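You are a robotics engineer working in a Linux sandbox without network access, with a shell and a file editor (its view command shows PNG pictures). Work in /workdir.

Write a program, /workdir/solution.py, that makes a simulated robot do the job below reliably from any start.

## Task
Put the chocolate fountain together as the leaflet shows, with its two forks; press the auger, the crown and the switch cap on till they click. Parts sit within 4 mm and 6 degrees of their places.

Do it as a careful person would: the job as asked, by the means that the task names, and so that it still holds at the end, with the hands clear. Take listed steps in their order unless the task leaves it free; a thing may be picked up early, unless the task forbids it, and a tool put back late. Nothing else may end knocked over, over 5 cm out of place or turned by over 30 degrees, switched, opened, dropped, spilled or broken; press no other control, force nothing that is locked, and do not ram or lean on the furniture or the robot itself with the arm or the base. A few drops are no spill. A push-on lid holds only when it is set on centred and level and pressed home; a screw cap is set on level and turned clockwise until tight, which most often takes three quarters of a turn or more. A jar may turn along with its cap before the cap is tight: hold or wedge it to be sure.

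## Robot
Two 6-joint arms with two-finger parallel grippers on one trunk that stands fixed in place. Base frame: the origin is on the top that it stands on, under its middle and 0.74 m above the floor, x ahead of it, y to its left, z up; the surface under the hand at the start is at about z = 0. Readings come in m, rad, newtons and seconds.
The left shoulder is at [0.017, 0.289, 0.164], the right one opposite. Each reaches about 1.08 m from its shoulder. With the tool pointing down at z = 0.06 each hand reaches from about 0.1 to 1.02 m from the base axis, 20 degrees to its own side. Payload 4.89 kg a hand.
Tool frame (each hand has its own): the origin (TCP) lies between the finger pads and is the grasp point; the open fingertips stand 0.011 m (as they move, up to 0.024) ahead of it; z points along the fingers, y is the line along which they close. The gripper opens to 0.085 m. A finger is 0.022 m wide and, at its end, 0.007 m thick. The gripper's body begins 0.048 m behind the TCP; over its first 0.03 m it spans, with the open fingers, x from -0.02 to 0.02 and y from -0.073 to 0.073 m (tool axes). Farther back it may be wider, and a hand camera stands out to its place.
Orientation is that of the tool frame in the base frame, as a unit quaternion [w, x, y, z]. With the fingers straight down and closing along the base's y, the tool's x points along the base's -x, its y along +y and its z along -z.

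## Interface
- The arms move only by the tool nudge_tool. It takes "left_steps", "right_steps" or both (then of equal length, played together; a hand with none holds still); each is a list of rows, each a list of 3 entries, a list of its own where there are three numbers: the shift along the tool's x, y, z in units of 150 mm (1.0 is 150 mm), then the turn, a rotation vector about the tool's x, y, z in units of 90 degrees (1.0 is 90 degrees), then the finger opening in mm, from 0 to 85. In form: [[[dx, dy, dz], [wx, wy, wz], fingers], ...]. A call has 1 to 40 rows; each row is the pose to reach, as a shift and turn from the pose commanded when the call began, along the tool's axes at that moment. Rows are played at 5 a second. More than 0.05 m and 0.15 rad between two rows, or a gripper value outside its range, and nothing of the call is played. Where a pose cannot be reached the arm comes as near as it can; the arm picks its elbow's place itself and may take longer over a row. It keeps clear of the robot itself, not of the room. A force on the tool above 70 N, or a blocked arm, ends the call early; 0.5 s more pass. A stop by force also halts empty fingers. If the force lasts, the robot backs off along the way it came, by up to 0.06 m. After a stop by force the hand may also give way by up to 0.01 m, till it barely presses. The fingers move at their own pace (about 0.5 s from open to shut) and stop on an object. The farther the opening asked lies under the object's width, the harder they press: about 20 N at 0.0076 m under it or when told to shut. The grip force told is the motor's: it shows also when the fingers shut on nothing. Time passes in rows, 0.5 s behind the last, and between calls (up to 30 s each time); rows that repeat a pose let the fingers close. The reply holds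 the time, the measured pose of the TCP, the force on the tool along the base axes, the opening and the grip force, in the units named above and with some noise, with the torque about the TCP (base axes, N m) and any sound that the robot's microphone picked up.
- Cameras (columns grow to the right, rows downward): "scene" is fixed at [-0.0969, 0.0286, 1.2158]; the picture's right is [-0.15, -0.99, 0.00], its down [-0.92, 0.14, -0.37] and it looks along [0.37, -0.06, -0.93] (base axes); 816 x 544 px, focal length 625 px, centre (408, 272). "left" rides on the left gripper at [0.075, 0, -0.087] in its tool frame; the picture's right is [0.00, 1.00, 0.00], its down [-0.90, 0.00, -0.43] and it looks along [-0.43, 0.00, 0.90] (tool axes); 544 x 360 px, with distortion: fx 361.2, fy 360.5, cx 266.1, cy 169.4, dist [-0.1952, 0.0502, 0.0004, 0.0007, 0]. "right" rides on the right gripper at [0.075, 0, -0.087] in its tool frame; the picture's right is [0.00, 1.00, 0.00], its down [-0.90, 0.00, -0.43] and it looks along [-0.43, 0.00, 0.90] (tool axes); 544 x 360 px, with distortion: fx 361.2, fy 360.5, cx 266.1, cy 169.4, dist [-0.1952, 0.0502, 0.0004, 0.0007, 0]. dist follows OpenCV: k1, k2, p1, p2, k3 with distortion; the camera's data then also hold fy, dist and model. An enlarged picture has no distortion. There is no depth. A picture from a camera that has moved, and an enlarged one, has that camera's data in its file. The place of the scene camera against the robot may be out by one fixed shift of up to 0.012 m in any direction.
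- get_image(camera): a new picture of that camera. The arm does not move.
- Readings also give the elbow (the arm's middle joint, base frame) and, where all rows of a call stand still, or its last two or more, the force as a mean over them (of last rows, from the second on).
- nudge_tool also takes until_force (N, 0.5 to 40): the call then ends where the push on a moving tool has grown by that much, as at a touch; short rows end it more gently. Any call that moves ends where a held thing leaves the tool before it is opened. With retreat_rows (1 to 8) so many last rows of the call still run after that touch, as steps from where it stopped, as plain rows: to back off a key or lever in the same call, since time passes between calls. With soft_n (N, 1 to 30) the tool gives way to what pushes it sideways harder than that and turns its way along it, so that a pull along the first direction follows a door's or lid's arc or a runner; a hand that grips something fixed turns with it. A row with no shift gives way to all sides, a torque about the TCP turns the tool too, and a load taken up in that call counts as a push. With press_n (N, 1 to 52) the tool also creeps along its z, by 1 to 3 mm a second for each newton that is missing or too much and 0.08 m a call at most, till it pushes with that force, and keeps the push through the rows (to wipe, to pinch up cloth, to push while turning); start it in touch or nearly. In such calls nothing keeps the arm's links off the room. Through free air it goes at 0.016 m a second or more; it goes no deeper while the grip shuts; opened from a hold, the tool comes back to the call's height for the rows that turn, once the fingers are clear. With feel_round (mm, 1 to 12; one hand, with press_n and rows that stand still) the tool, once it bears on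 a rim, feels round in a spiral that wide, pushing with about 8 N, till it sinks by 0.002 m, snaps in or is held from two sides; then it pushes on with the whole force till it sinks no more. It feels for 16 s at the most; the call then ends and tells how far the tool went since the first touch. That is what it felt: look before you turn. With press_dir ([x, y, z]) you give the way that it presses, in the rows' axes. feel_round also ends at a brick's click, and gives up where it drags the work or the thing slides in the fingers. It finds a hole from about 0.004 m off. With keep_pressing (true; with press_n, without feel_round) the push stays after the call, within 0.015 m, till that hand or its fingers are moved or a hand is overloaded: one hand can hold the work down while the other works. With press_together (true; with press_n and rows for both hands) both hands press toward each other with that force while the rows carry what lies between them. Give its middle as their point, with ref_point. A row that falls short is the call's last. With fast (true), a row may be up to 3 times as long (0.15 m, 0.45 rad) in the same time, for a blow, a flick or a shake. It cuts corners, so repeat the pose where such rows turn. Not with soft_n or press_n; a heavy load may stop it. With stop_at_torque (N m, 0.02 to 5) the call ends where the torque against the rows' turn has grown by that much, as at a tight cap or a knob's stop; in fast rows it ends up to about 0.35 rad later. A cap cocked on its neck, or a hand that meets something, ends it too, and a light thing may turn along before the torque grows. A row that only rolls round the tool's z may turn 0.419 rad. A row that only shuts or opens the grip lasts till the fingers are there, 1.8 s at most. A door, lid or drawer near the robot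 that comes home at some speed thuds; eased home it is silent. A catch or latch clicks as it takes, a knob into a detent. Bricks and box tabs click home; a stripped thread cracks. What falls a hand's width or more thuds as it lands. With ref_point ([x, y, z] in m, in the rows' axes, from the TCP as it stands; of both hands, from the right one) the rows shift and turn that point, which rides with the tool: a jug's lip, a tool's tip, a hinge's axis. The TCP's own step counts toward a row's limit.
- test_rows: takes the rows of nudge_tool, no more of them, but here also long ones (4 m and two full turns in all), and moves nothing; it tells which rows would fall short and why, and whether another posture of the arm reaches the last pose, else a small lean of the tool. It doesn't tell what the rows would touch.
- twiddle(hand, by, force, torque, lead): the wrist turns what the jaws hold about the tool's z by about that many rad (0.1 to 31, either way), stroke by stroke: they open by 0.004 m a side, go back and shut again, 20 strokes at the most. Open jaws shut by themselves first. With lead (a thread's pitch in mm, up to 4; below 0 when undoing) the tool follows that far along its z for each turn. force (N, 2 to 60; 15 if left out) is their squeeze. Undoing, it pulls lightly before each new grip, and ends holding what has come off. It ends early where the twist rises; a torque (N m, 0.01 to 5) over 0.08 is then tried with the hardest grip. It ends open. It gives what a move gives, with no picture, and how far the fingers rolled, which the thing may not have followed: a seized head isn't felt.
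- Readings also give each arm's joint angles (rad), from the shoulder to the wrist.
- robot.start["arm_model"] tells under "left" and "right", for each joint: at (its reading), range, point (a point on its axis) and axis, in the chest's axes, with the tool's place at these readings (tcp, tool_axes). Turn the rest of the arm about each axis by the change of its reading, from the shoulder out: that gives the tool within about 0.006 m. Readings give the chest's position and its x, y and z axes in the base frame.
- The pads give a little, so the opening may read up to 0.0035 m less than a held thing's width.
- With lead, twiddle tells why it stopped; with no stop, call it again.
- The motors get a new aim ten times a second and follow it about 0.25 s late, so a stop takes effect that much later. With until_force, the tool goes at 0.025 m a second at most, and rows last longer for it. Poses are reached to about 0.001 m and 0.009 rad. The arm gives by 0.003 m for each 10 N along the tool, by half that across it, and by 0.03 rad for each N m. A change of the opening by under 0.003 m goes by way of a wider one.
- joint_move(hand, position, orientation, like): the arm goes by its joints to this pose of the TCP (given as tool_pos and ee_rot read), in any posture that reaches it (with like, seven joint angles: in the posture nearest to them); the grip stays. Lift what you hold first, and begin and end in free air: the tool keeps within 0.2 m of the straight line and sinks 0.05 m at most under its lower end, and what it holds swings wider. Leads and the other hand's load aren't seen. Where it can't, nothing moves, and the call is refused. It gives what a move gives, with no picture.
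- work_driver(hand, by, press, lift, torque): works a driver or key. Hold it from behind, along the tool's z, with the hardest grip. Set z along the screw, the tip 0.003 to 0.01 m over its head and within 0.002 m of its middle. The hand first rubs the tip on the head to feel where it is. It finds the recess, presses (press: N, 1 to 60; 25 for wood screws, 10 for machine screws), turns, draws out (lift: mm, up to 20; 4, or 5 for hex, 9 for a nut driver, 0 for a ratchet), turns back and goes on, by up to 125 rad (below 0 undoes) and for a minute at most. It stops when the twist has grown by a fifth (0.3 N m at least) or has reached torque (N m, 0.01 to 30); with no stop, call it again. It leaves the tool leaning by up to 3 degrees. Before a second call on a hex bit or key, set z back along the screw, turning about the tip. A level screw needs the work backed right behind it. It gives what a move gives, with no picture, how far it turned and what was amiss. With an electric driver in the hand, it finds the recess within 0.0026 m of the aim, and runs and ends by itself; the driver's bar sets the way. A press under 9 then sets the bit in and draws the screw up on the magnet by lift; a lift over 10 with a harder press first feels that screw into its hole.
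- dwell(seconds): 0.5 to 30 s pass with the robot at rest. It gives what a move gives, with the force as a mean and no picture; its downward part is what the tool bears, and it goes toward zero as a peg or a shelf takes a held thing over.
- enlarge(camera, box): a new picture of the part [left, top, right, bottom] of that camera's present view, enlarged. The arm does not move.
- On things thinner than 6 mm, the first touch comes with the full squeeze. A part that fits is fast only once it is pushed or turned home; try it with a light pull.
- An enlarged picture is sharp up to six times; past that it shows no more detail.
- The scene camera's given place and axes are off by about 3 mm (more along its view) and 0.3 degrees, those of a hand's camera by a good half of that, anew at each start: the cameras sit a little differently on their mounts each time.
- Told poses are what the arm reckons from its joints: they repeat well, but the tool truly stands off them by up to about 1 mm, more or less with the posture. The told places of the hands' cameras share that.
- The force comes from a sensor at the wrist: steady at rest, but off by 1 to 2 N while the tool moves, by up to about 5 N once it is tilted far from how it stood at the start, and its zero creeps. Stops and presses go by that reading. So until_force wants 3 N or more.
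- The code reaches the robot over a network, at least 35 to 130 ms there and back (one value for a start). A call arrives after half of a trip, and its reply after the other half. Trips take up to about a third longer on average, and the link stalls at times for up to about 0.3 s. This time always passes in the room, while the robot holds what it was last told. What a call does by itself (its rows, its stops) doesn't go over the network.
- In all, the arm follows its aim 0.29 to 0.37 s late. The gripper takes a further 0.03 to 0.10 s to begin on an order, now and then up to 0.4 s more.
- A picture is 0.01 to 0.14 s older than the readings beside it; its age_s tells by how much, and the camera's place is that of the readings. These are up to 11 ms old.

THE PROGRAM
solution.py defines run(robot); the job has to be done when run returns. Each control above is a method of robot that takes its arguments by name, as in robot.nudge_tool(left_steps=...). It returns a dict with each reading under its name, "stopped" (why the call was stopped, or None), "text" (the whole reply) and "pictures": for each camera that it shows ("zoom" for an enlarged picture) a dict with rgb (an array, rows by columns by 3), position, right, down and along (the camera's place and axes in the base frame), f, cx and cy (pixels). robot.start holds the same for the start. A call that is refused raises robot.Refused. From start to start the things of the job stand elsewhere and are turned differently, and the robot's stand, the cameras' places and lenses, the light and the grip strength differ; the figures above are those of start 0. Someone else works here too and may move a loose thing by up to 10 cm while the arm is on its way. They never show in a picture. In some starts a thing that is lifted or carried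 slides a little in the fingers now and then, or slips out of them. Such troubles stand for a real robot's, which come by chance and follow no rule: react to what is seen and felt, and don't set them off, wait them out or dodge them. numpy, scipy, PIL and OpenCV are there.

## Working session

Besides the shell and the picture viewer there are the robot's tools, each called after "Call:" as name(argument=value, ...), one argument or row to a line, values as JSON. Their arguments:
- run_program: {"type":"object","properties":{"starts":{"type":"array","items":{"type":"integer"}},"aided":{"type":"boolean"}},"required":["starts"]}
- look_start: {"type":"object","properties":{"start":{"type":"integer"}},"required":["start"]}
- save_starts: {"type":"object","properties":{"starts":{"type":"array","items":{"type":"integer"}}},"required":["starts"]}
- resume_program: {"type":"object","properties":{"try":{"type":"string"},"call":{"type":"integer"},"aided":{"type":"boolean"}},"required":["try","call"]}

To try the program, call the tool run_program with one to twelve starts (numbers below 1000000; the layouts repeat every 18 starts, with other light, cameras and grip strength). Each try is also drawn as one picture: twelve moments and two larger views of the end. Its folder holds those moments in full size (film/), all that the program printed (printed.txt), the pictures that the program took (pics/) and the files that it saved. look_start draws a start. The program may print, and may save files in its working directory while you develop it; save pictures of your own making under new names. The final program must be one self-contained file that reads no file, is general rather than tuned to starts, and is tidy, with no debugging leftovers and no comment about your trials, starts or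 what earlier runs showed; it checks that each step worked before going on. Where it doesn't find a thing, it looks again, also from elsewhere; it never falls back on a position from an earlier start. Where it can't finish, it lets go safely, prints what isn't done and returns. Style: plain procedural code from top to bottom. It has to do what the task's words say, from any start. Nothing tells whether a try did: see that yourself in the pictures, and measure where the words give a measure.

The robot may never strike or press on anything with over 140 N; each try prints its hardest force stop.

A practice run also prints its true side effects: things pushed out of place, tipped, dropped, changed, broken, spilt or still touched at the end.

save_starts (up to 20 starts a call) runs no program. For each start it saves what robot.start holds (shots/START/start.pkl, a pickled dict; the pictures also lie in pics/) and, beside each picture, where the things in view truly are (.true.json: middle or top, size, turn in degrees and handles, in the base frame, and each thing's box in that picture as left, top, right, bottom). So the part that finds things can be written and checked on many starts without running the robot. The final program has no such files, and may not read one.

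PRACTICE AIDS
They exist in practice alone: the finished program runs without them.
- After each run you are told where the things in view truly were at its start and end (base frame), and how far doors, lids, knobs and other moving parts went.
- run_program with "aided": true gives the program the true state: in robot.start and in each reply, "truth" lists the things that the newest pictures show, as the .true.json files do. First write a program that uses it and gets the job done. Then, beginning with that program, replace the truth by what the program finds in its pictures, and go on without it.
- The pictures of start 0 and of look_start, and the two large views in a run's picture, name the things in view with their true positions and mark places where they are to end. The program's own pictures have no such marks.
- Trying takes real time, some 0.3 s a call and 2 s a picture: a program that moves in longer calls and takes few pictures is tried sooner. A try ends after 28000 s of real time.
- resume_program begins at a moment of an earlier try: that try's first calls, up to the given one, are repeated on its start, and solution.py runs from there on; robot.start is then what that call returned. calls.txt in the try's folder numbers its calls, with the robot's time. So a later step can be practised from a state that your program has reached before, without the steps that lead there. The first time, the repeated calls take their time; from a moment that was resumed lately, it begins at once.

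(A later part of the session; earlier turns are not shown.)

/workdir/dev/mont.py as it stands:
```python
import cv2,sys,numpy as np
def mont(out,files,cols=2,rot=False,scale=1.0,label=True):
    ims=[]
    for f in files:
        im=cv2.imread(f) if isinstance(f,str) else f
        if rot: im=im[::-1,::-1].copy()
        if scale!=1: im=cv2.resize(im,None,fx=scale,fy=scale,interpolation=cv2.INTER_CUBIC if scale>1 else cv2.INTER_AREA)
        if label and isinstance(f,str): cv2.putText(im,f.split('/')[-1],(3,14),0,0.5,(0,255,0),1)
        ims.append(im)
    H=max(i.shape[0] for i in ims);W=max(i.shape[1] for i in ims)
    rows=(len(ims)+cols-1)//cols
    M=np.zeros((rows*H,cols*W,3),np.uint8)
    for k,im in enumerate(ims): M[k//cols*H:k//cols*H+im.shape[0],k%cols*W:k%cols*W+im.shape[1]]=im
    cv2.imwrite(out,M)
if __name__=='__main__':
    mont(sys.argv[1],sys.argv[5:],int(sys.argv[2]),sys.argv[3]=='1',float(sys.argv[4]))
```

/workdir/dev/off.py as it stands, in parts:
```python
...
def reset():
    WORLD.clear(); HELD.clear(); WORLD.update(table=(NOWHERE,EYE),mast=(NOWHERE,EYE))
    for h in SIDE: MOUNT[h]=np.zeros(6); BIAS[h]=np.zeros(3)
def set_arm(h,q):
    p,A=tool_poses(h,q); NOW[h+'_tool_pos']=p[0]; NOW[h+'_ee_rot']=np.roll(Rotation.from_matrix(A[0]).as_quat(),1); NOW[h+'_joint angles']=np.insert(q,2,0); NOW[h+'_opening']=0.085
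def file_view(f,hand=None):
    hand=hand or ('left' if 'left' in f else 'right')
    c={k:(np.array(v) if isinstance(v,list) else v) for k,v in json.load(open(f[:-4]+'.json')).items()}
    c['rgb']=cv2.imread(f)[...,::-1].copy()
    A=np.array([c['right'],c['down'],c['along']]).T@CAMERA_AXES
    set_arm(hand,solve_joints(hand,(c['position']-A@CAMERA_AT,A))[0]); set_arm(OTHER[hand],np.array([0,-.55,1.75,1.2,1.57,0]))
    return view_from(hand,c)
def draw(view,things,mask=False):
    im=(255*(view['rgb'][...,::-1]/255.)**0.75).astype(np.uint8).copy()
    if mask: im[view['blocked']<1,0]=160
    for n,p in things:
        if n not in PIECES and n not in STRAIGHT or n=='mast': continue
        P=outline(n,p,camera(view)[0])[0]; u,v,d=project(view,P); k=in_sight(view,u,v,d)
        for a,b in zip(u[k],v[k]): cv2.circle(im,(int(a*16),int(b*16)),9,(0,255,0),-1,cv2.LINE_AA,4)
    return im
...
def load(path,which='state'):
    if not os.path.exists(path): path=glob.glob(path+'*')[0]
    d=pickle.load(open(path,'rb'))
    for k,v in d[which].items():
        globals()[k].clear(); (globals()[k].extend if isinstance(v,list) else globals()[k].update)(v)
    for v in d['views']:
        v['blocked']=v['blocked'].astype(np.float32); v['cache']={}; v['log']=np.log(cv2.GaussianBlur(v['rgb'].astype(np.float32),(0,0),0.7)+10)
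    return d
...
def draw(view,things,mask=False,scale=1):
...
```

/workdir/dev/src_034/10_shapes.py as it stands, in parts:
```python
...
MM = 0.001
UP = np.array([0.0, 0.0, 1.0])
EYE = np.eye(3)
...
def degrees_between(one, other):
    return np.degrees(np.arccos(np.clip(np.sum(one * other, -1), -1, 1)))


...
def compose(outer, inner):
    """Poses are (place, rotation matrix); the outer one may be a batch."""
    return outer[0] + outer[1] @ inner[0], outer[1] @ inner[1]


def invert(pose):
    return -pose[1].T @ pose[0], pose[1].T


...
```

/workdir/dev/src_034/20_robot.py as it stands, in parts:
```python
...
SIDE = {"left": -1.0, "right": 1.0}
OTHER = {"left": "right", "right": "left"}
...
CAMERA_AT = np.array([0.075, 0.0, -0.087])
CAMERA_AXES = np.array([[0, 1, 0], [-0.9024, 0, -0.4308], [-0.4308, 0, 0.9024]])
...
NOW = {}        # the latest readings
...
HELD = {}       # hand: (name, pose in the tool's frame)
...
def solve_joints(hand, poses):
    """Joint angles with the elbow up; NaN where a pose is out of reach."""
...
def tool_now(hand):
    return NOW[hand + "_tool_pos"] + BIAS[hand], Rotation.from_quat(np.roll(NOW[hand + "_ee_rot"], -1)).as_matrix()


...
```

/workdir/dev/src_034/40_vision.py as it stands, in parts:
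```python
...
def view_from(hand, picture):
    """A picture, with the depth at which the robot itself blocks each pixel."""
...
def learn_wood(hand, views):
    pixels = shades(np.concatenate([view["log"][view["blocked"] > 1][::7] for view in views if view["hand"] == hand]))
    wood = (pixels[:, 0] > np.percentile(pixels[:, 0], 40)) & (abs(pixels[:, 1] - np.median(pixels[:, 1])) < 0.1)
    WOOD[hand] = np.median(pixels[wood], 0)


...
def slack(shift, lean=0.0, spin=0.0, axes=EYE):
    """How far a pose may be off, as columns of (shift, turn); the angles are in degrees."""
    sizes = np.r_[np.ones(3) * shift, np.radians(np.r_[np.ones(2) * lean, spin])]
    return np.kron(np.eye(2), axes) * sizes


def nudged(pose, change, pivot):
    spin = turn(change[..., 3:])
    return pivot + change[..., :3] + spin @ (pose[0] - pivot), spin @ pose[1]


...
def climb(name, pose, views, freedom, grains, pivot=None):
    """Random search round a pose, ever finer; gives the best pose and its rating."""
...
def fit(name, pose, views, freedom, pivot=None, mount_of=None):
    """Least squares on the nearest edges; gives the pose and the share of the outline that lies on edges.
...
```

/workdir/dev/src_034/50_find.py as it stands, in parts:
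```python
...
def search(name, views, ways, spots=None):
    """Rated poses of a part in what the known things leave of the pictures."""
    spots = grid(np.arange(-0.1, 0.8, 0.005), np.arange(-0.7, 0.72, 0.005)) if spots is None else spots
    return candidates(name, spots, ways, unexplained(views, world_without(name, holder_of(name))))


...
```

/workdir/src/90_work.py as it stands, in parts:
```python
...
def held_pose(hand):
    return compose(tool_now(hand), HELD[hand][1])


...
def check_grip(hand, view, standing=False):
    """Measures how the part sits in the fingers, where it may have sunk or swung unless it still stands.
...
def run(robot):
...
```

```bash
cd /workdir; cat src/60_look.py; cat dev/mk.sh; ls dev | tr '\n' ' '; for k in 240 245 248 344 431; do cat runs/034_start191/pics/${k}_zoom.json; echo; done
```

```text
# ---------------------------------------------------------------------------
# Looking
# ---------------------------------------------------------------------------

LENS = {}       # hand: its camera's focal lengths, centre and distortion
CALIBRATED = []

# Where the left camera stands, what it looks at and its heading; the right one mirrors that.
SURVEY = [((0.36, 0.08, 0.54), (0.50, 0.08, 0), 0), ((0.36, 0.34, 0.54), (0.50, 0.42, 0), 0),
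          ((0.30, 0.28, 0.54), (0.22, 0.36, 0), -20), ((0.24, 0.08, 0.54), (0.14, 0.12, 0), -30)]


def aimed(eyes, target, headings):
    """Tool poses that point the hand's camera at a target."""
    along = unit(target - eyes)
    right = unit(np.cross(yawed(headings)[..., 0], along))
    axes = np.stack([right, np.cross(along, right), along], -1) @ CAMERA_AXES
    return eyes - axes @ CAMERA_AT, axes


def whole_view(robot, hand):
    return view_from(hand, robot.get_image(camera=hand)["pictures"][hand])


def extent(name, pose):
    """Points that span a thing."""
    return pose[0] + np.concatenate([part_balls(piece)[:, :3] + offset for piece, offset in PIECES[name]]) @ pose[1].T


def close_up(robot, hand, points, margin):
    """An enlarged picture of some points and a margin round them."""
    place, axes = tool_now(hand)
    columns, rows, depths = project(dict(LENS[hand], hand=hand, position=place - BIAS[hand] + axes @ CAMERA_AT,
                                         axes=CAMERA_AXES @ axes.T), points)
    pixels, size = np.c_[columns, rows], np.array([544, 360])
    low, high = np.clip(pixels.min(0), 0, size), np.clip(pixels.max(0), 0, size)
    half = np.clip((high - low) / 2 + margin * LENS[hand]["f"] / np.median(depths), [45, 30], size / 2)
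    centre = np.clip((low + high) / 2, half, size - half)
    frame = np.r_[centre - half, centre + half].round().astype(int).tolist()
    return view_from(hand, robot.enlarge(camera=hand, box=frame)["pictures"]["zoom"])


def effort(hand, joints):
    """How far the arm has to turn to get to these joint angles."""
    return np.abs(joints - joints_now(hand)) @ [1.0, 1.0, 1.0, 0.6, 0.6, 0.35]


def viewpoints(hand, target, size, distance, things):
    """Joint angles that give the camera a clear view of a point, and the directions from there to the camera."""
    directions = np.concatenate([axes_at(lean, count) for lean, count in ((0, 1), (12, 6), (24, 12), (36, 12))])
    ring = target + axes_at(80, 6) * size
    shown = np.array([unobstructed(ring, target + distance * way, things).sum() for way in directions])
    directions = directions[shown >= shown.max() - 1]
    headings = np.tile(np.arange(0, 360, 30), len(directions))
    directions = np.repeat(directions, 12, 0)
    joints = solve_joints(hand, aimed(target + distance * directions, target, headings))
    solved = np.isfinite(joints).all(1)
    joints, directions = joints[solved], directions[solved]
    if not len(joints):
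        return joints, directions
    links = np.concatenate([arm_balls(hand, joints),
                            np.repeat(arm_balls(OTHER[hand], joints_now(OTHER[hand]))[:, :6], len(joints), 0)], 1)
    along = np.clip(np.sum((links[..., :3] - target) * directions[:, None], -1), 0, distance - 0.08)
    aside = np.linalg.norm(links[..., :3] - target - along[..., None] * directions[:, None], axis=-1) - links[..., 3]
    good = ((aside - size * (1 - along / distance)).min(1) > 0) & (arm_gap(hand, joints) > 0.03)
    good &= gap_to(WORLD, placed(hand_balls(WIDE_OPEN), tool_poses(hand, joints))) > 0.03
    return joints[good], directions[good]


def stations(robot, hands, name, count, distance, rolling=0.0):
    """Takes a camera to several places round a thing and gives its hand at each; the second hand stands in."""
    target = middle(name, WORLD[name])
    things = world_without(name, "table", "board", holder_of(name), *(MOUNTED if name == "base" else []))
    for hand in hands:
        options = [viewpoints(hand, target, radius(name), reach, things) for reach in (distance, distance + 0.07)]
        joints, directions = (np.concatenate(column) for column in zip(*options))
        if count == 0 or not len(joints):
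            continue
        park(robot, OTHER[hand])
        ASKED[hand] = WIDE_OPEN
        merits = -0.5 * (np.arange(len(joints)) >= len(options[0][0])) - abs(degrees_between(directions, UP) - 24) / 40
        places, axes = tool_poses(hand, joints)
        merits -= 40 * np.maximum(OVER_ALL + 0.01 - places[:, 2], 0)
        sideways = axes[..., 1]
        for _ in range(count + 4):
            best = np.argmax(merits - 0.5 * effort(hand, joints))
            if count > 0 and merits[best] > -50 and travel(robot, hand, joints[best]):
                merits += np.minimum(degrees_between(directions, directions[best]), 40) / 12
                merits += rolling * np.minimum(degrees_between(sideways, sideways[best]), 100) / 100
                count -= 1
                yield hand
            merits[np.abs(joints - joints[best]).max(1) < 0.3] = -99


def park(robot, hand):
    """Folds an arm out of the way, unless it is already."""
    places = parking_places(hand)
    if effort(hand, places).min() > 0.1:
        any(travel(robot, hand, place) for place in places[:4])


def survey(robot, shift=NOWHERE):
    """Pictures of the whole table, from both hands."""
    views = []
    for hand in SIDE:
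        if hand not in HELD:
            mirror = np.array([1, -SIDE[hand], 1])
            set_fingers(robot, hand, WIDE_OPEN)
            for eye, target, heading in SURVEY:
                joints = solve_joints(hand, aimed((eye + shift) * mirror, target * mirror, heading * mirror[1]))[0]
                if np.isfinite(joints).all():
                    travel(robot, hand, joints)
                views.append(whole_view(robot, hand))
            park(robot, hand)
    return views


def fit_mount(hand, views):
    """Fits a camera's mount to its views of the base; gives the base's pose and the fit's quality."""
    base, freedom = WORLD["base"], slack([4 * MM, 4 * MM, 1 * MM], spin=1)
    gains, misses = [], []
    for view in views:
        seen = climb("base", base, [view], slack(4 * MM, spin=0.7), [3 * MM, 1.5 * MM, 0.7 * MM])[0]
        seen, quality = fit("base", seen, [view], slack(1.5 * MM, spin=0.4))
        points = np.repeat([SWITCH_AT + 0.013 * UP, 0.07 * UP, -SWITCH_AT + 0.06 * UP], 2, 0)
        points, moved = base[0] + points @ base[1].T, seen[0] + points @ seen[1].T
        normals = unit(np.cross(np.tile(view["axes"][:2], (3, 1)), points - camera(view)[0]))
        weight = quality ** 2 / (0.2 * MM)
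        gains.append(weight * np.c_[np.c_[normals, np.cross(points - base[0], normals)] @ freedom,
                                    mount_gains(view, points, normals)])
        misses.append(weight * np.sum((moved - points) * normals, 1))
    gains, misses = np.concatenate(gains), np.concatenate(misses)
    solution = np.linalg.solve(gains.T @ gains + np.eye(12), gains.T @ misses)
    MOUNT[hand] = solution[6:] * MOUNT_SLACK
    return fit("base", nudged(base, freedom @ solution[:6], base[0]), views, freedom, base[0], mount_of=hand)


def calibrate(robot, hand):
    """Measures the camera's mount, and makes this arm agree with the other on where the base is."""
    views = [close_up(robot, hand, extent("base", WORLD["base"]), 0.01)
             for _ in stations(robot, [hand], "base", 5, 0.26, rolling=2.5)]
    base, quality = fit_mount(hand, views) if len(views) > 2 else (None, 0.0)
    if quality < 0.3:
        MOUNT[hand] = np.zeros(6)
        return
    if not CALIBRATED:
        WORLD["base"] = base[0] * [1, 1, 0] + BOARD_TOP * UP, base[1]
    BIAS[hand] = WORLD["base"][0] - base[0]
    CALIBRATED.append(hand)


def refine(name, pose, views, shift):
    """The best fit near a pose, with its rating and the share of its outline that lies on edges."""
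    lean = 2.5 if height(name) > 0.1 else 7
    for freedom in (slack(shift, lean, 0, pose[1]), slack(1.5 * MM, lean / 2, 0, pose[1])):
        pose = climb(name, pose, views, freedom, [2 * MM, 1 * MM, 0.5 * MM])[0]
    pose, quality = fit(name, pose, views, slack(1.5 * MM, lean / 2, 0, pose[1]))
    return (pose[0], frame_along(pose[1][:, 2])), rate(name, picked(pose, None), views, 0.7 * MM)[0], quality


def with_axis(name, pose, axis):
    """The pose turned about the part's middle till it has this axis."""
    return middle(name, pose) - axis * height(name) / 2, frame_along(axis)


def shows_hole(cap, views):
    """Whether the cap's upper face has the dark hole of its underside."""
    rings = middle("cap", cap) + height("cap") / 2 * UP + axes_at(90, 12) * [[[1.5 * MM]], [[8 * MM]]]
    shown = [np.median(sample(view["log"], *project(view, rings)[:2]), (1, 2)) for view in views]
    return np.median(np.diff(shown)) > 0.5


def identify(name, views):
    """The pose that explains close pictures of a part best, with its rating and quality."""
    def worth(entry):
        return (entry[1] + entry[2]) * likelihood(name, entry[0])

    found = search(name, views, sum(resting_ways(name), []), near_spots(middle(name, WORLD[name]), 0.018, 0.003))
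    fits = [refine(name, pose, views, 2.5 * MM) for pose in [WORLD[name]] + [pose for _, pose in found[:4]]]
    best = max(fits, key=worth)
    if lean_of(best[0]) > 60:
        end_for_end = with_axis(name, best[0], best[0][1][:, 2] * [-1, -1, 1])
        best = max(best, refine(name, end_for_end, views, 4 * MM), key=worth)
    axis = best[0][1][:, 2]
    if name == "cap" and abs(axis[2]) > 0.9 and shows_hole(best[0], views) != (axis[2] < 0):
        best = refine(name, with_axis(name, best[0], -axis), views, 1.5 * MM)
    return best


def examine(robot, hands, name):
    """Looks closely where a part is thought to be, longer unless it plainly stands; tells whether it is there."""
    places, views = stations(robot, hands, name, 4, 0.26), []
    for _ in range(2):
        views += [close_up(robot, hand, extent(name, WORLD[name]), 0.018) for hand in islice(places, 2)]
        if not views:
            return False
        pose, rating, quality = identify(name, views)
        if rating < 0.5 * SURE[name] or quality < 0.3:
            return False
        note(name, pose)
        believed = rating + quality > 0.72
        if believed and lean_of(pose) < 20:
            break
    return believed


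def look_round(robot, name, on_things):
    """Looks for a part in the wider neighbourhood of where it was, on the ground or on top of the things there."""
    centre, LEADS[name] = middle(name, WORLD[name]), []
    views = [whole_view(robot, hand) for hand in stations(robot, hands_for(name), name, 3 + on_things, 0.38)]
    if views and on_things:
        LEADS[name] = search_on_things(name, centre, views)
    elif views:
        LEADS[name] = search(name, views, sum(resting_ways(name), []), near_spots(centre, 0.2, 0.005))


def loose_parts():
    return [name for name in SURE if name not in MOUNTED and name not in dict(HELD.values())]


def move_base(pose):
    """Records a new pose of the base, with all that is mounted on it."""
    change = compose(pose, invert(WORLD["base"]))
    WORLD.update({name: compose(change, WORLD[name]) for name in ["base"] + MOUNTED})


def find_base_again(robot):
    """Measures where the base is now."""
    views = [whole_view(robot, hand) for hand in stations(robot, SIDE, "base", 3, 0.38)]
    old = WORLD["base"]
    yaws = np.degrees(np.arctan2(old[1][1, 0], old[1][0, 0])) + np.arange(-30, 31, 3.0)
    if views:
        move_base(find_flat("base", near_spots(old[0], 0.11, 0.005) + BOARD_TOP * UP, yaws, views)[0])
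        new, quality = fit("base", WORLD["base"], views, slack([2 * MM, 2 * MM, 0], spin=0.5))
        move_base(new if quality > 0.25 else old)


#!/bin/bash
cd /workdir; cat src/*.py dev/hook.py "$@" > solution.py; python3 -m py_compile solution.py && rm -rf __pycache__
doubt.py drop.py drop2.py e1.py e2.py e3.py e4.py e5.py e6.py ed.py forks.py griptest.py hook.py kin.py lib0.py m191.png margin.py mc.py meas.py meas2.py meas3.py mk.sh mont.py off.py only.py pieces.py probe.py prof.py seatstat.py show.py src_013 src_015 src_017 src_020 src_026 src_027 src_032 src_034 sum.py t1.py t2.py t3.py t4.py t5.py tr.py {"position": [0.4007, 0.2335, 0.2054], "right": [-0.7626, 0.6469, -0.0038], "down": [0.5836, 0.6905, 0.4272], "along": [0.2789, 0.3236, -0.9042], "f": 415.0, "cx": 273.4, "cy": 123.4, "age_s": 0.033}
{"position": [0.2838, -0.1165, 0.4159], "right": [-0.7623, 0.6472, -0.0044], "down": [0.5834, 0.6902, 0.4282], "along": [0.2801, 0.3239, -0.9037], "f": 376.6, "cx": 272.1, "cy": 145.6, "age_s": 0.05}
{"position": [0.332, -0.0582, 0.4677], "right": [-0.7646, 0.6444, -0.0109], "down": [0.6315, 0.7457, -0.2124], "along": [-0.1287, -0.1692, -0.9772], "f": 1012.8, "cx": 275.2, "cy": -32.7, "age_s": 0.042}
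{"position": [0.3319, -0.059, 0.4685], "right": [-0.7634, 0.6459, -0.008], "down": [0.6325, 0.7449, -0.2124], "along": [-0.1312, -0.1672, -0.9772], "f": 1021.8, "cx": 272.5, "cy": -30.0, "age_s": 0.029}
{"position": [0.2725, 0.2192, 0.2977], "right": [-0.5014, 0.8653, -0.0046], "down": [0.8448, 0.4883, -0.2186], "along": [-0.1869, -0.1136, -0.9758], "f": 941.7, "cx": 269.7, "cy": -19.9, "age_s": 0.046}
```

```bash
cd /workdir; cat dev/griptest.py dev/hook.py dev/off.py; cat dev/drop.py | head -60; cat dev/sum.py; ls runs/0*/*.pkl 2>/dev/null | wc -l; nproc; df -h /workdir | tail -1
```

```text
import sys; sys.path.insert(0,'/workdir/dev')
exec(open('/workdir/dev/off.py').read())
import re,collections,os
if os.environ.get('PATCH'): exec(open(os.environ['PATCH']).read())
def cases(pattern,names):
    for log in sorted(glob.glob(f'/workdir/runs/{pattern}/log.txt')):
        L=open(log).read().split('\n'); run=log.split('/')[-2]
        for a,b in zip(L,L[1:]):
            m=re.search(r'check_grip #(\d+) True.*? tx\S+ (.*?) q',a)
            if m and 'seat_seen' in b and any(n in m.group(2) for n in names): yield run,int(m.group(1)),m.group(2)
def trial(run,n,rng):
    d=dump(run,n); v=d['views'][0]; h=v['hand']; name,grip=HELD[h]; out={}
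    tool=tool_now(h); pose=held_pose(h)
    pose=fit(name,pose,[v],slack([0.4*MM,0.4*MM,0.5*MM],0.5),tool[0]+0.014*tool[1][:,2])[0]; grip=compose(invert(tool),pose)
    up=UP@tool[1]*[1,0,1]
    for kind,sl,sw in (('none',0,0),('slide',1,0),('swing',0,1),('both',1,1)):
        ch=np.r_[np.array([rng.normal()*0.6*MM,0,0])+sl*up*rng.uniform(3,10)*MM,0,np.radians(rng.normal()*0.4+sw*rng.choice([-1,1])*rng.uniform(2,7)),0]
        HELD[h]=name,nudged(grip,ch,np.array([0,0,0.014]))
        ok=check_grip(h,v); e=(held_pose(h)[0]-pose[0])*1000
        out[kind]=(np.hypot(*e[:2]),abs(e[2]),degrees_between(HELD[h][1][1][:,2],grip[1][:,2]),ok)
    return out
if __name__=='__main__':
    R=collections.defaultdict(lambda: collections.defaultdict(list)); rng=np.random.default_rng(0)
    for run,n,name in cases(sys.argv[1],sys.argv[2:] or ['']):
        for k,v in trial(run,n,rng).items(): R[name.split()[-1]][k].append(v)
    for n,rs in R.items():
        line='%-6s n%d'%(n,len(rs['none']))
        for k,r in rs.items():
            r=np.array(r); line+=' | %s xy%.1f/%.1f z%.1f a%.1f bad%.2f'%(k,np.median(r[:,0]),np.percentile(r[:,0],90),np.percentile(r[:,1],90),np.percentile(r[:,2],90),((r[:,0]>2.5)|(r[:,1]>3)|(r[:,3]==0)).mean())
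        print(line,flush=True)


# ===== development tracing (not part of the final program) =====
import time as _time, pickle as _pickle, re as _re, traceback as _tb
np.set_printoptions(precision=1, suppress=True, linewidth=220)
_N = [0]; _D = [0]; _CALLS = [0]
_F = open('log.txt', 'w')
def _log(*a): print('%4d %4.0f' % (_CALLS[0], NOW.get('time_s', 0)) + ' ' * _D[0], *a, flush=True, file=_F)
def _p(pose): return '%s t%.1f' % ((np.array(pose[0]) * 1000).round(1), degrees_between(pose[1][:, 2], UP))
def _slim(v): return {k: v[k] for k in v if k not in ('cache', 'log', 'blocked')} | {'blocked': v['blocked'].astype(np.float16)}
def _state():
    return dict(WORLD=dict(WORLD), HELD=dict(HELD), NOW={k: v for k, v in NOW.items() if k != 'pictures'}, ASKED=dict(ASKED), BIAS={k: v.copy() for k, v in BIAS.items()},
                MOUNT={k: v.copy() for k, v in MOUNT.items()}, WOOD=dict(WOOD), ARM_FOOT=dict(ARM_FOOT), LENS=dict(LENS))
_state0 = _state
def _state(): return dict(_state0(), LEADS=dict(LEADS), MOUNTED=list(MOUNTED), SHUNNED=list(SHUNNED), SHIFTED=list(SHIFTED), NO_WAY={k: list(v) for k, v in NO_WAY.items()})
_VIEWS = []
def _dump(tag, **data):
    _N[0] += 1
    with open('d%03d_%s.pkl' % (_N[0], tag.replace(' ', '_')), 'wb') as f: _pickle.dump(dict(state=data.pop('state', None) or _state(), **data), f)
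    return _N[0]
def _wrap(fname, show, dump=False):
    inner = globals()[fname]
    def outer(*a, **k):
        n0 = len(_VIEWS); t = _time.process_time(); before = _state() if dump else None
        _D[0] += 1
        try: r = inner(*a, **k)
        finally: _D[0] -= 1
        try:
            text = show(r, *a, **k)
            if text is not None:
                tag = ''
                if dump:
                    names = [x for x in a if isinstance(x, str)]
                    tag = '#%d' % _dump(fname + '_' + '_'.join(names), before=before, views=[_slim(v) for v in (_VIEWS[n0:] or [x for x in a if isinstance(x, dict) and 'rgb' in x])], args=names)
                dt = _time.process_time() - t
                _log(fname, tag, text, '(%.0fs)' % dt if dt > 3 else '')
        except Exception: _tb.print_exc()
        return r
    globals()[fname] = outer
_view_from = view_from
def view_from(hand, picture):
    v = _view_from(hand, picture); _VIEWS.append(_slim(v)); return v
_Q = []
_fit = fit
def fit(name, pose, *a, **k):
    r = _fit(name, pose, *a, **k); _Q.append('%s q%.2f d%s' % (name, r[1], ((r[0][0] - pose[0]) * 1000).round(1))); return r
def _qs(n):
    return ' | '.join(_Q[-n:])
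def _grip(hand):
    p, A = HELD[hand][1]; return 'grip %s ty%.1f tx%.1f' % ((p * 1000).round(1), np.degrees(np.arctan2(A[0, 2], -A[2, 2])), np.degrees(np.arcsin(A[1, 2])))
_R = []
_refine = refine
def refine(*a):
    r = _refine(*a); _R.append('r%.2f q%.2f t%.0f' % (r[1], r[2], degrees_between(r[0][1][:, 2], UP))); return r
def _rs():
    s = ', '.join(_R); _R.clear(); return s
_wrap('survey', lambda r, *a, **k: '', True)
_wrap('find_parts', lambda r, names, *a: '; '.join('%s %s t%.0f %.2f' % (n, (middle(n, WORLD[n]) * 1000).round().astype(int).tolist(), lean_of(WORLD[n]), LEADS[n][0][0]) for n in names if n in WORLD))
_wrap('calibrate', lambda r, robot, hand: '%s mount %s bias %s base %s %s' % (hand, MOUNT[hand] * 1000, BIAS[hand] * 1000, _p(WORLD['base']), _qs(1)), True)
_wrap('examine', lambda r, robot, hands, name: '%s %s %s mid %s: %s' % (hands[0], name, r, _p((middle(name, WORLD[name]), WORLD[name][1])), _rs()), True)
_wrap('look_round', lambda r, robot, name, on_things: '%s %s' % (name, ['%.2f %s' % (a, _p((middle(name, p), p[1]))) for a, p in LEADS[name][:4]]), True)
_wrap('find_base_again', lambda r, robot: '%s %s' % (_p(WORLD['base']), _qs(1)), True)
def _tilt(plan): A = plan['tool'][1]; return np.degrees(np.arctan2(A[2, 0], -A[2, 2]))
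_wrap('next_plan', lambda r, name: '%s: %s' % (name, r and '%s %s %.1f tilt %.0f goal %s' % (r['name'], r['hand'], r['merit'], _tilt(r), r['goal'] and _p(r['goal']))), True)
_wrap('take', lambda r, robot, plan: '%s %s open %.1f/%.1f F%.0f %s' % (plan['name'], r, NOW[plan['hand'] + '_opening'] * 1000, plan['width'] * 1000, NOW[plan['hand'] + '_grasp_force'], _qs(3)), True)
_wrap('check_grip', lambda r, hand, view, standing=False: '%s %s %s' % (r, _grip(hand), _qs(2) if standing else ' | '.join(_Q[-52:-49]) + ' best ' + max(_Q[-49:], key=lambda s: s.split(' q')[1])), True)
_wrap('carry', lambda r, *a: None if r else 'FAILED', True)
_wrap('travel', lambda r, robot, hand, *a, **k: None if r else 'FAILED %s %s' % (hand, NOW['stopped']))
_follow0 = follow
def follow(robot, hand, goal, then=None):
    g, a = free_gap(hand, goal[None])[0], arm_gap(hand, goal[None], HELD.get(hand))[0]
    if g < 0.006 or a < 0.018: _log('TIGHT GOAL', hand, 'free %.1f arm %.1f' % (g * 1000, a * 1000), (tool_poses(hand, goal)[0][0] * 1000).round(), HELD.get(hand, [''])[0])
    return _follow0(robot, hand, goal, then)
_wrap('ground_error', lambda r, *a: 'GROUND %s %.1f' % (a[1], r * 1000))
_wrap('seat_seen', lambda r, name, view: 'seat %s off %s %s' % (_p(r), ((r[0] - seat_of(name)[0]) * 1000).round(1), _qs(2)), True)
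_wrap('bear_down', lambda r, robot, hand, goal, force: '%dN left %.1f at %s F %s %s %s' % (force, r * 1000, ((tool_now(hand)[0] - goal[0]) * 1000).round(1)[:2], np.array(NOW[hand + '_force']), 'stop' if NOW['stopped'] else 'NOSTOP', HEARD))
_wrap('felt', lambda r, robot, hand: None)
_wrap('poke_round', lambda r, robot, hand, goal, aim, left, free: 'from %.1f to %.1f by %s free %s' % (left * 1000, r[1] * 1000, r[0] and ((r[0][0] - goal[0]) * 1000).round(1), free))
_wrap('insert', lambda r, robot, hand, seat: '%s off %s' % (r, ((held_pose(hand)[0] - seat[0]) * 1000).round(1) if hand in HELD else None))
_wrap('set_down', lambda r, robot, hand, goal: '%s %s' % (r, _p(goal)))
_wrap('empty_hand', lambda r, robot, hand: 'EMPTY %s' % hand)
_wrap('press_home', lambda r, robot, name: 'PRESS %s %s' % (name, r))
_wrap('seen_seated', lambda r, robot, hand, name: '%s %s %s' % (name, r, _qs(1)), True)
_wrap('put_on', lambda r, robot, name: '===== %s %s' % (name, r))
_KEYS = _re.compile(r'^(time_s|left|right|chest)')
class _Robot:
    def __init__(self, robot): self._r = robot; self.start = robot.start; self.Refused = robot.Refused
    def __getattr__(self, name):
        def call(**k):
            try: r = getattr(self._r, name)(**k)
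            except self._r.Refused as e:
                _log('REFUSED', name, e); raise
            _CALLS[0] += 1
            if name == 'test_rows' and 'fall short' in r['text']: _log('test_rows', r['text'][:200].replace('\n', ' '))
            if name in ('nudge_tool', 'dwell'):
                extra = ' / '.join(l for l in r['text'].split('\n') if l.strip() and not _KEYS.match(l) and 'so far' not in l)
                opts = {a: b for a, b in k.items() if 'steps' not in a and a != 'press_dir'}
                if (extra or r['stopped']) and not (k.get('until_force') in (4, 10, 20) and 'changed by as much' in extra and 'thud' not in extra):
                    h = 'left' if 'left_steps' in k else 'right'
                    _log('>', opts, (np.array(r[h + '_tool_pos']) * 1000).round(1), 'F', np.array(r[h + '_force']), 'o%.1f' % (r[h + '_opening'] * 1000), extra[:330])
            return r
        return call
_run = run
def run(robot):
    try: _run(_Robot(robot))
    except Exception:
        _log(_tb.format_exc()); raise
    _log('cpu %.0f s' % _time.process_time())
import glob,json,pickle,time,sys,os
for f in sorted(glob.glob('/workdir/src/*.py')): exec(compile(open(f).read(),f,'exec'))
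sys.path.insert(0,'/workdir/dev')
from mont import mont
np.set_printoptions(precision=4,suppress=True,linewidth=170)
ARM_FOOT.update(left=np.array([0.06,0.42,0.164]),right=np.array([0.06,-0.42,0.164]))
ASKED.update(left=0.085,right=0.085)
def reset():
    WORLD.clear(); HELD.clear(); WORLD.update(table=(NOWHERE,EYE),mast=(NOWHERE,EYE))
    for h in SIDE: MOUNT[h]=np.zeros(6); BIAS[h]=np.zeros(3)
def set_arm(h,q):
    p,A=tool_poses(h,q); NOW[h+'_tool_pos']=p[0]; NOW[h+'_ee_rot']=np.roll(Rotation.from_matrix(A[0]).as_quat(),1); NOW[h+'_joint angles']=np.insert(q,2,0); NOW[h+'_opening']=0.085
def file_view(f,hand=None):
    hand=hand or ('left' if 'left' in f else 'right')
    c={k:(np.array(v) if isinstance(v,list) else v) for k,v in json.load(open(f[:-4]+'.json')).items()}
    c['rgb']=cv2.imread(f)[...,::-1].copy()
    A=np.array([c['right'],c['down'],c['along']]).T@CAMERA_AXES
    set_arm(hand,solve_joints(hand,(c['position']-A@CAMERA_AT,A))[0]); set_arm(OTHER[hand],np.array([0,-.55,1.75,1.2,1.57,0]))
    return view_from(hand,c)
def draw(view,things,mask=False):
    im=(255*(view['rgb'][...,::-1]/255.)**0.75).astype(np.uint8).copy()
    if mask: im[view['blocked']<1,0]=160
    for n,p in things:
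        if n not in PIECES and n not in STRAIGHT or n=='mast': continue
        P=outline(n,p,camera(view)[0])[0]; u,v,d=project(view,P); k=in_sight(view,u,v,d)
        for a,b in zip(u[k],v[k]): cv2.circle(im,(int(a*16),int(b*16)),9,(0,255,0),-1,cv2.LINE_AA,4)
    return im
NAMES={'fountain basin':'basin','fountain tower':'tower','fountain crown':'crown','switch cap':'cap','fountain base':'base','walnut board':'board','fountain leaflet':'leaflet'}
def truth(s):
    T={}
    for c in ['scene','left','right']:
        for t in json.load(open(f'/workdir/shots/{s%18}/pics/000_{c}.true.json'))['things']:
            T[NAMES.get(t['name'],t['name'])+(str(t['centre']) if 'fork' in t['name'] else '')]=t
    fk=sorted([k for k in T if 'fork' in k],key=lambda k:T[k]['centre'][0])
    if len(fk)==2: T['green fork'],T['yellow fork']=T.pop(fk[0]),T.pop(fk[1])
    return T
def load(path,which='state'):
    if not os.path.exists(path): path=glob.glob(path+'*')[0]
    d=pickle.load(open(path,'rb'))
    for k,v in d[which].items():
        globals()[k].clear(); (globals()[k].extend if isinstance(v,list) else globals()[k].update)(v)
    for v in d['views']:
        v['blocked']=v['blocked'].astype(np.float32); v['cache']={}; v['log']=np.log(cv2.GaussianBlur(v['rgb'].astype(np.float32),(0,0),0.7)+10)
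    return d
def dump(run,n,which='state'): return load(glob.glob(f'/workdir/runs/{run}/d{n:03d}_*')[0],which)
def all_things(): return {**WORLD,**{n:compose(tool_now(h),g) for h,(n,g) in HELD.items()}}
def draw(view,things,mask=False,scale=1):
    im=(255*(view['rgb'][...,::-1]/255.)**0.7).astype(np.uint8).copy()
    if mask: im[view['blocked']<1,0]=160
    if scale!=1: im=cv2.resize(im,None,fx=scale,fy=scale,interpolation=cv2.INTER_CUBIC)
    things=dict(things)
    for n,p in things.items():
        if n not in PIECES and n not in STRAIGHT or n=='mast': continue
        eye=camera(view)[0]; P=outline(n,p,eye)[0]; u,v,d=project(view,P); k=in_sight(view,u,v,d)
        if k.any() and 'dist' not in view: k[k]=unobstructed(P[k],eye,{a:b for a,b in things.items() if a!=n and a in PIECES})
        for a,b in zip(u[k],v[k]): cv2.circle(im,(int(((a+.5)*scale-.5)*16),int(((b+.5)*scale-.5)*16)),12,(0,255,0),-1,cv2.LINE_AA,4)
    return im
_W={}
def dump(run,n,which='state'):
    d=load(glob.glob(f'/workdir/runs/{run}/d{n:03d}_*')[0],which)
    if not WOOD or len(WOOD['left'])!=3:
        if run not in _W:
            v=load(glob.glob(f'/workdir/runs/{run}/d001_*')[0])['views']
            for h in SIDE: learn_wood(h,v)
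            _W[run]=dict(WOOD); d=load(glob.glob(f'/workdir/runs/{run}/d{n:03d}_*')[0],which)
        WOOD.update(_W[run])
    return d

# ===== development: lets parts go on purpose, to practise the recovery =====
_DROPS = ['auger', 'green fork', 'yellow fork', 'tower', 'crown', 'cap', 'small tier']
_carry0 = carry
def carry(robot, hand, goal, rise):
    name = HELD[hand][0]
    if name in _DROPS:
        _DROPS.remove(name)
        rng = np.random.default_rng(int(NOW['time_s'] * 10))
        here = tool_now(hand); way = unit((goal[0] - held_pose(hand)[0]) * [1, 1, 0])
        end = here[0] + way * 0.06 + UP * rng.uniform(0.0, 0.03), here[1]
        q = solve_joints(hand, line(here, end, 0.02))
        if not (np.isfinite(q).all() and free_gap(hand, q).min() > 0.004): end = lifted(here, 0.02)
        rows = rows_to(hand, line(here, end, 0.02 if name not in ('auger', 'tower') else 0.03))
        for r in rows: r[2] = min(NOW[hand + '_opening'] * 1000 + 10, 85)
        _log('INJECTED DROP', name, _p(held_pose(hand)))
        nudge(robot, hand, rows + [rows[-1]] * 2); slide(robot, hand, lifted(tool_now(hand), 0.02)); set_fingers(robot, hand, ASKED[hand])
    return _carry0(robot, hand, goal, rise)
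import sys,glob,re
# prints only the irregular lines of logs
for run in sys.argv[1:]:
  for f in sorted(glob.glob(f'/workdir/runs/{run}*/log.txt')):
    print('---',f.split('/')[-2]); L=open(f).read().split('\n'); pokes=0
    for l in L:
        w=l.split()
        if len(w)<3: 
            if l.strip(): print(l[:200])
            continue
        k=w[2]; show=False
        if k=='bear_down':
            left=float(w[5]); show=left>3 or left<-2.5 or 'NOSTOP' in l or w[3] in('20N','30N') or 'thud' in l
            if show and w[3]=='4N' and left>4.5:
                pokes+=1; show=pokes<=3 or pokes%10==0
        elif k=='insert':
            show=pokes>0 or 'False' in l; l+=' pokes %d'%pokes; pokes=0
        elif k=='next_plan': show='goal None' not in l or float(re.search(r'(left|right) (-?[\d.]+)',l).group(2))<-0.3
        elif k=='examine': show='False' in l or float(re.search(r'\] t([\d.]+)',l).group(1))>20
        elif k=='check_grip':
            q=[float(x) for x in re.findall(r' q([\d.]+)',l)]; show='False' in l or max(q)<0.38 or q[0]<max(q)-0.1
        elif k=='seat_seen':
            q=[float(x) for x in re.findall(r' q([\d.]+)',l)]; o=[float(x) for x in re.search(r'off \[(.*?)\]',l).group(1).split()]; show=max(q)<0.33 or max(map(abs,o))>2.2
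        elif k=='seen_seated': show='False' in l or float(re.search(r' q([\d.]+)',l).group(1))<0.36
        elif k in('take','put_on'): show='False' in l
        elif k=='calibrate': show=float(re.search(r' q([\d.]+)',l).group(1))<0.45
        elif k=='survey': show=int(w[0])>40
        elif k=='find_parts': show=int(w[0])>70 and 0
        else: show=True
        if show: print(l[:210])
11989
2
/dev/vda        252G   23G   60G  28% /
```

```bash
cd /workdir; cat > dev/s191.py <<'E'
exec(open('/workdir/dev/off.py').read())
P='/workdir/runs/034_start191/pics/'
reset()
vs=[file_view(P+f'{k:03d}_{h}.png',h) for h,ks in (('left',(4,8,11,14)),('right',(22,25,29,32))) for k in ks]
for h in SIDE: learn_wood(h,vs)
hand=sys.argv[1]
def view(k,opening):
    f=P+f'{k:03d}_zoom.png'
    c={k:(np.array(v) if isinstance(v,list) else v) for k,v in json.load(open(f[:-4]+'.json')).items()}
    c['rgb']=cv2.imread(f)[...,::-1].copy()
    A=np.array([c['right'],c['down'],c['along']]).T@CAMERA_AXES
    set_arm(hand,solve_joints(hand,(c['position']-A@CAMERA_AT,A))[0]); set_arm(OTHER[hand],np.array([0,-.55,1.75,1.2,1.57,0])); NOW[hand+'_opening']=opening
    return view_from(hand,c)
def g(): p,A=HELD[hand][1]; return (p*1000).round(1),np.degrees(np.arctan2(A[0,2],-A[2,2])).round(1)
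ims=[]
v=view(240,0.034); t=tool_now(hand); print(t[0], degrees_between(t[1][:,2],-UP))
pose=(t[0]*[1,1,0]+0.015*UP,EYE)
pose,r=climb('tower',pose,[v],slack([5*MM,5*MM,0]),[2*MM,MM,.5*MM]); pose,q=fit('tower',pose,[v],slack(MM,0.5)); print(pose[0],r,q)
HELD[hand]='tower',compose(invert(t),pose); print(g()); g0=HELD[hand]
ims.append(draw(v,{'tower':pose}))
v=view(245,0.029); t=tool_now(hand)
ims.append(draw(v,{'tower':held_pose(hand)}))
for k in range(5):
    HELD[hand]=g0; print(check_grip(hand,v),g(), fit('tower',held_pose(hand),[v],slack(.5*MM,.5))[1])
    if k<2: ims.append(draw(v,{'tower':held_pose(hand)}))
HELD[hand]=g0; p0=held_pose(hand); best=[]
for sink in np.arange(0,60,3):
  for sw in (-5,-2.5,0,2.5,5):
    pinch=t[0]+0.014*t[1][:,2]
    s=nudged(p0,np.r_[-sink*MM*UP,np.radians(sw)*t[1][:,1]],pinch)
    p,q=fit('tower',s,[v],slack([.5*MM,.5*MM,1.5*MM])+slack(0,[.5,.7],0,t[1]),pinch); best.append((q,sink,sw,p))
best.sort(key=lambda e:-e[0]); print([(round(b[0],2),b[1],b[2]) for b in best[:10]])
HELD[hand]='tower',compose(invert(t),best[0][3]); print(g()); ims.append(draw(v,{'tower':best[0][3]}))
v=view(248,0.029); ims.append(draw(v,{'tower':held_pose(hand)}))
ims=[cv2.resize(i,(544,360)) for i in ims]
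cv2.imwrite('/workdir/dev/o.png',np.vstack([np.hstack(ims[:3]),np.hstack(ims[3:6])]))
E
python3 dev/s191.py right
```

```text
[0.4492 0.2902 0.1181] 0.31267403087458406
[0.4488 0.2893 0.0163] 0.3309136752615897 0.7882127574166732
(array([  0.6,   0.1, 101.8]), np.float64(0.3))
True (array([-71.3,   0.4, 102.8]), np.float64(38.3)) 0.46524988879873264
True (array([-70.3,  -0.5, 105.2]), np.float64(37.3)) 0.4757150462416519
True (array([-30.2,  -0.4, 121.4]), np.float64(18.4)) 0.4848363883549493
True (array([-30.3,  -0.4, 121.6]), np.float64(18.4)) 0.48214118670441236
True (array([-30.3,  -0.4, 121.9]), np.float64(18.3)) 0.4806532026641177
[(np.float64(0.38), np.int64(33), 0), (np.float64(0.38), np.int64(30), -5), (np.float64(0.37), np.int64(36), 0), (np.float64(0.37), np.int64(33), -2.5), (np.float64(0.37), np.int64(36), 5), (np.float64(0.36), np.int64(39), 5), (np.float64(0.36), np.int64(36), 2.5), (np.float64(0.33), np.int64(42), 0), (np.float64(0.33), np.int64(39), -2.5), (np.float64(0.33), np.int64(33), -5)]
(array([  2.1,  -0. , 134.9]), np.float64(-0.4))
```

View /workdir/dev/o.png

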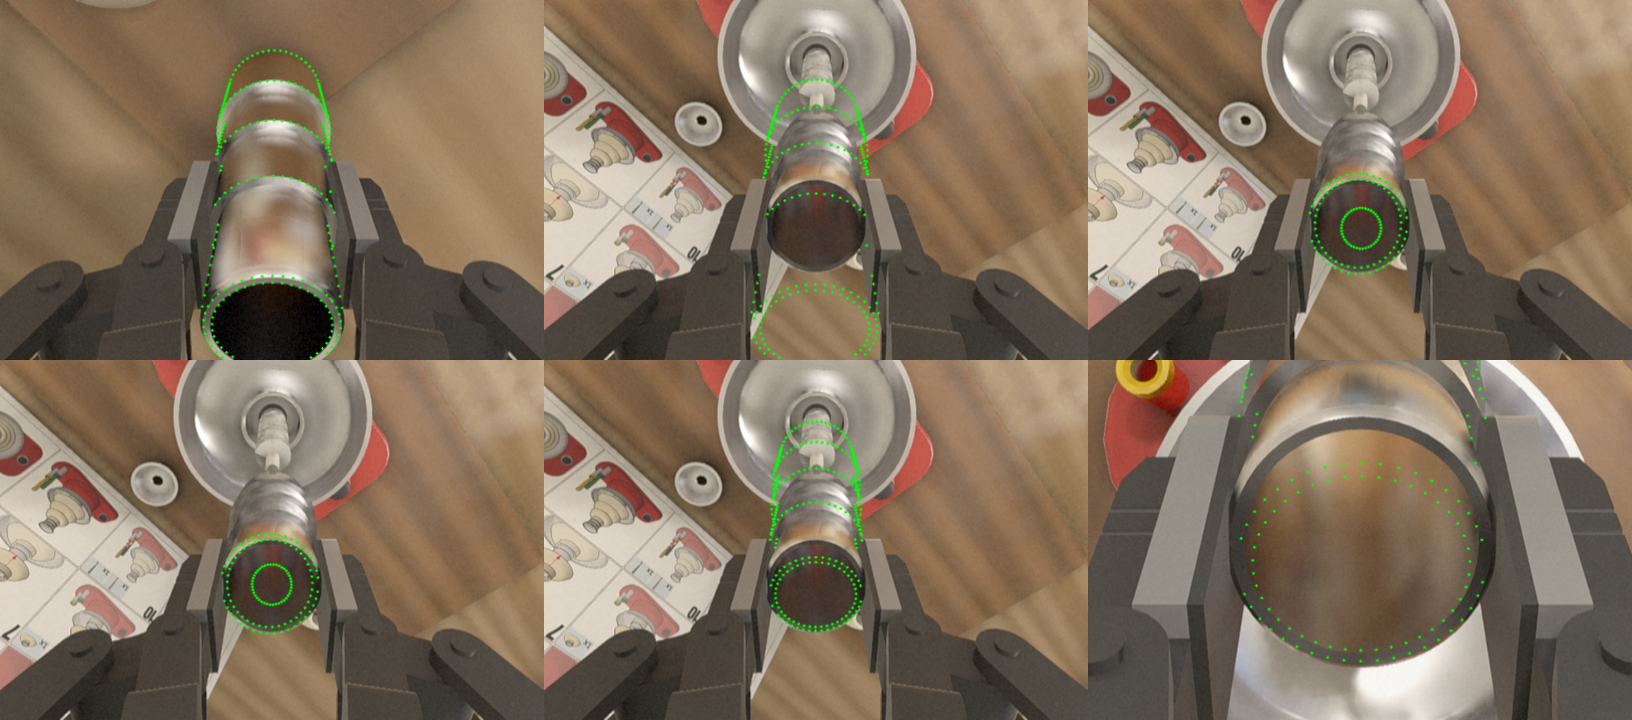

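```bash
cd /workdir; cat > dev/slides.py <<'E'
import glob,re,collections,numpy as np
n=collections.Counter(); out=[]
for log in sorted(glob.glob('/workdir/runs/0*/log.txt')):
    L=open(log).read().split('\n'); run=log.split('/')[-2]; last=None
    if int(run[:3])<10: continue
    for i,a in enumerate(L):
        m=re.search(r'check_grip #(\d+) (True|False) grip \[(.*?)\] ty(\S+) tx\S+ (.*?) q(.*)',a)
        if not m: continue
        p=np.array(m.group(3).split(),float); ty=float(m.group(4)); name=m.group(5); q=[float(x) for x in re.findall(r' q([\d.]+)',a)]
        standing='best' not in a and i+1<len(L) and any(' take ' in x for x in L[i+1:i+4])
        if not standing and last and last[0]==name:
            n[name.split()[-1]]+=1
            d=p-last[1]; dt=(ty-last[2]+180)%360-180
            if np.linalg.norm(d)>6 or abs(dt)>5 or m.group(2)=='False':
                nxt=[x for x in L[i+1:i+400] if re.search(r'insert|set_down|empty_hand|check_grip',x)][:1]
                out.append((name,run,m.group(1),m.group(2),last[1].round(),round(last[2]),d.round(),round(dt,1),q[0],max(q),nxt and ' '.join(nxt[0].split()[2:5])))
        last=name,p,ty
print(n)
for o in sorted(out,key=lambda o:o[0]): print(*o)
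E
python3 dev/slides.py
```

```text
Counter({'tier': 383, 'fork': 320, 'cap': 179, 'tower': 158, 'basin': 147, 'auger': 141, 'crown': 131})
auger 023_start35 50 True [-116.   -0.   -0.] 100 [-6.  1.  4.] -2.5 0.25 0.78 check_grip #52 True
basin 013_start48 20 True [-3.  0. 28.] 10 [-10.   0.  -4.] 45.4 0.17 0.61 check_grip #22 True
basin 020_start121 22 True [-12.   0.  27.] 30 [-4.  0.  6.] 0.1 0.26 0.67 check_grip #24 True
basin 024_start129 22 True [-11.  -1.  28.] 30 [-4.  0.  6.] -1.7 0.33 0.77 check_grip #24 True
basin 027_start156 20 True [-15.  -1.  26.] 41 [-6.  0.  5.] 0.0 0.33 0.71 check_grip #22 True
cap 014_start69 8 True [ 0.  0. 26.] -49 [-6. -1.  7.] 2.0 0.57 0.77 set_down True [213.6
cap 023_start29 15 True [ 1. -0. 28.] 0 [-2.  0. -8.] 2.6 0.17 0.82 set_down False [
green fork 021_start26 112 True [106.  -0.  20.] -90 [ -1.   0. -14.] -7.4 0.63 0.78 set_down True [233.4
green fork 021_start26 117 True [77.  0. 21.] -90 [ -0.   0. -12.] -6.8 0.59 0.7 set_down True [233.4
green fork 021_start26 139 True [107.   0.  20.] -90 [ -1.  -0. -15.] -7.5 0.76 0.84 set_down True [233.4
green fork 021_start26 149 True [107.  -0.  20.] -90 [ -1.   0. -10.] -5.1 0.68 0.77 set_down True [233.4
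large tier 012_start21 36 True [-25.  -1.  38.] 40 [-6.  0.  6.] -1.0 0.23 0.72 check_grip #38 True
large tier 013_start51 41 True [-23.  -0.  36.] 40 [-4.  1.  5.] 0.0 0.61 0.69 insert True off
large tier 019_start113 49 True [-23.   1.  37.] 40 [0. 0. 7.] -7.1 0.21 0.75 check_grip #51 True
tower 013_start45 29 True [-1.  0. 99.] 1 [-0.  0. 10.] 0.4 0.34 0.64 check_grip #31 True
tower 026_start140 34 True [-11.   0.  99.] 6 [13.  0.  1.] -5.5 0.44 0.75 check_grip #36 True
tower 032_start197 29 True [ -0.   0. 100.] 0 [-0.  0.  9.] 0.1 0.26 0.76 check_grip #31 True
yellow fork 021_start26 188 True [106.  -0.  20.] -90 [ -1.  -0. -14.] -7.5 0.59 0.78 set_down True [293.4
yellow fork 021_start26 209 True [107.   0.  20.] -90 [ -1.  -0. -15.] -7.4 0.49 0.78 set_down True [293.4
yellow fork 021_start26 214 True [105.   0.  21.] -90 [ -1.   0. -14.] -7.5 0.7 0.78 set_down True [293.4
yellow fork 021_start26 220 True [107.  -0.  20.] -90 [ -1.   0. -15.] -7.4 0.48 0.76 set_down True [293.4
yellow fork 021_start26 236 True [106.   0.  20.] -90 [ -1.  -0. -14.] -7.5 0.61 0.77 set_down True [293.4
yellow fork 021_start26 241 True [106.   0.  20.] -90 [ -1.  -0. -15.] -7.5 0.72 0.82 set_down True [293.4
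yellow fork 021_start26 246 True [105.   0.  21.] -90 [ -1.   0. -14.] -7.6 0.58 0.78 set_down True [293.4
yellow fork 021_start26 252 True [77. -0. 21.] -90 [ -0.   0. -12.] -6.8 0.66 0.78 set_down True [293.4
yellow fork 021_start26 257 True [106.  -0.  20.] -90 [-0.  0. -9.] -5.2 0.46 0.79 set_down True [293.4
yellow fork 031_start143 49 True [-103.    1.   40.] 80 [ 2. -1. 11.] -3.9 0.43 0.74 check_grip #51 True
yellow fork 031_start151 45 True [-52.   0.  13.] 100 [ 2.  0. -6.] 7.4 0.6 0.69 set_down True [
yellow fork 031_start160 71 True [-69.  -0.  49.] 70 [11.  2. 20.] -16.2 0.37 0.79 check_grip #73 True
```

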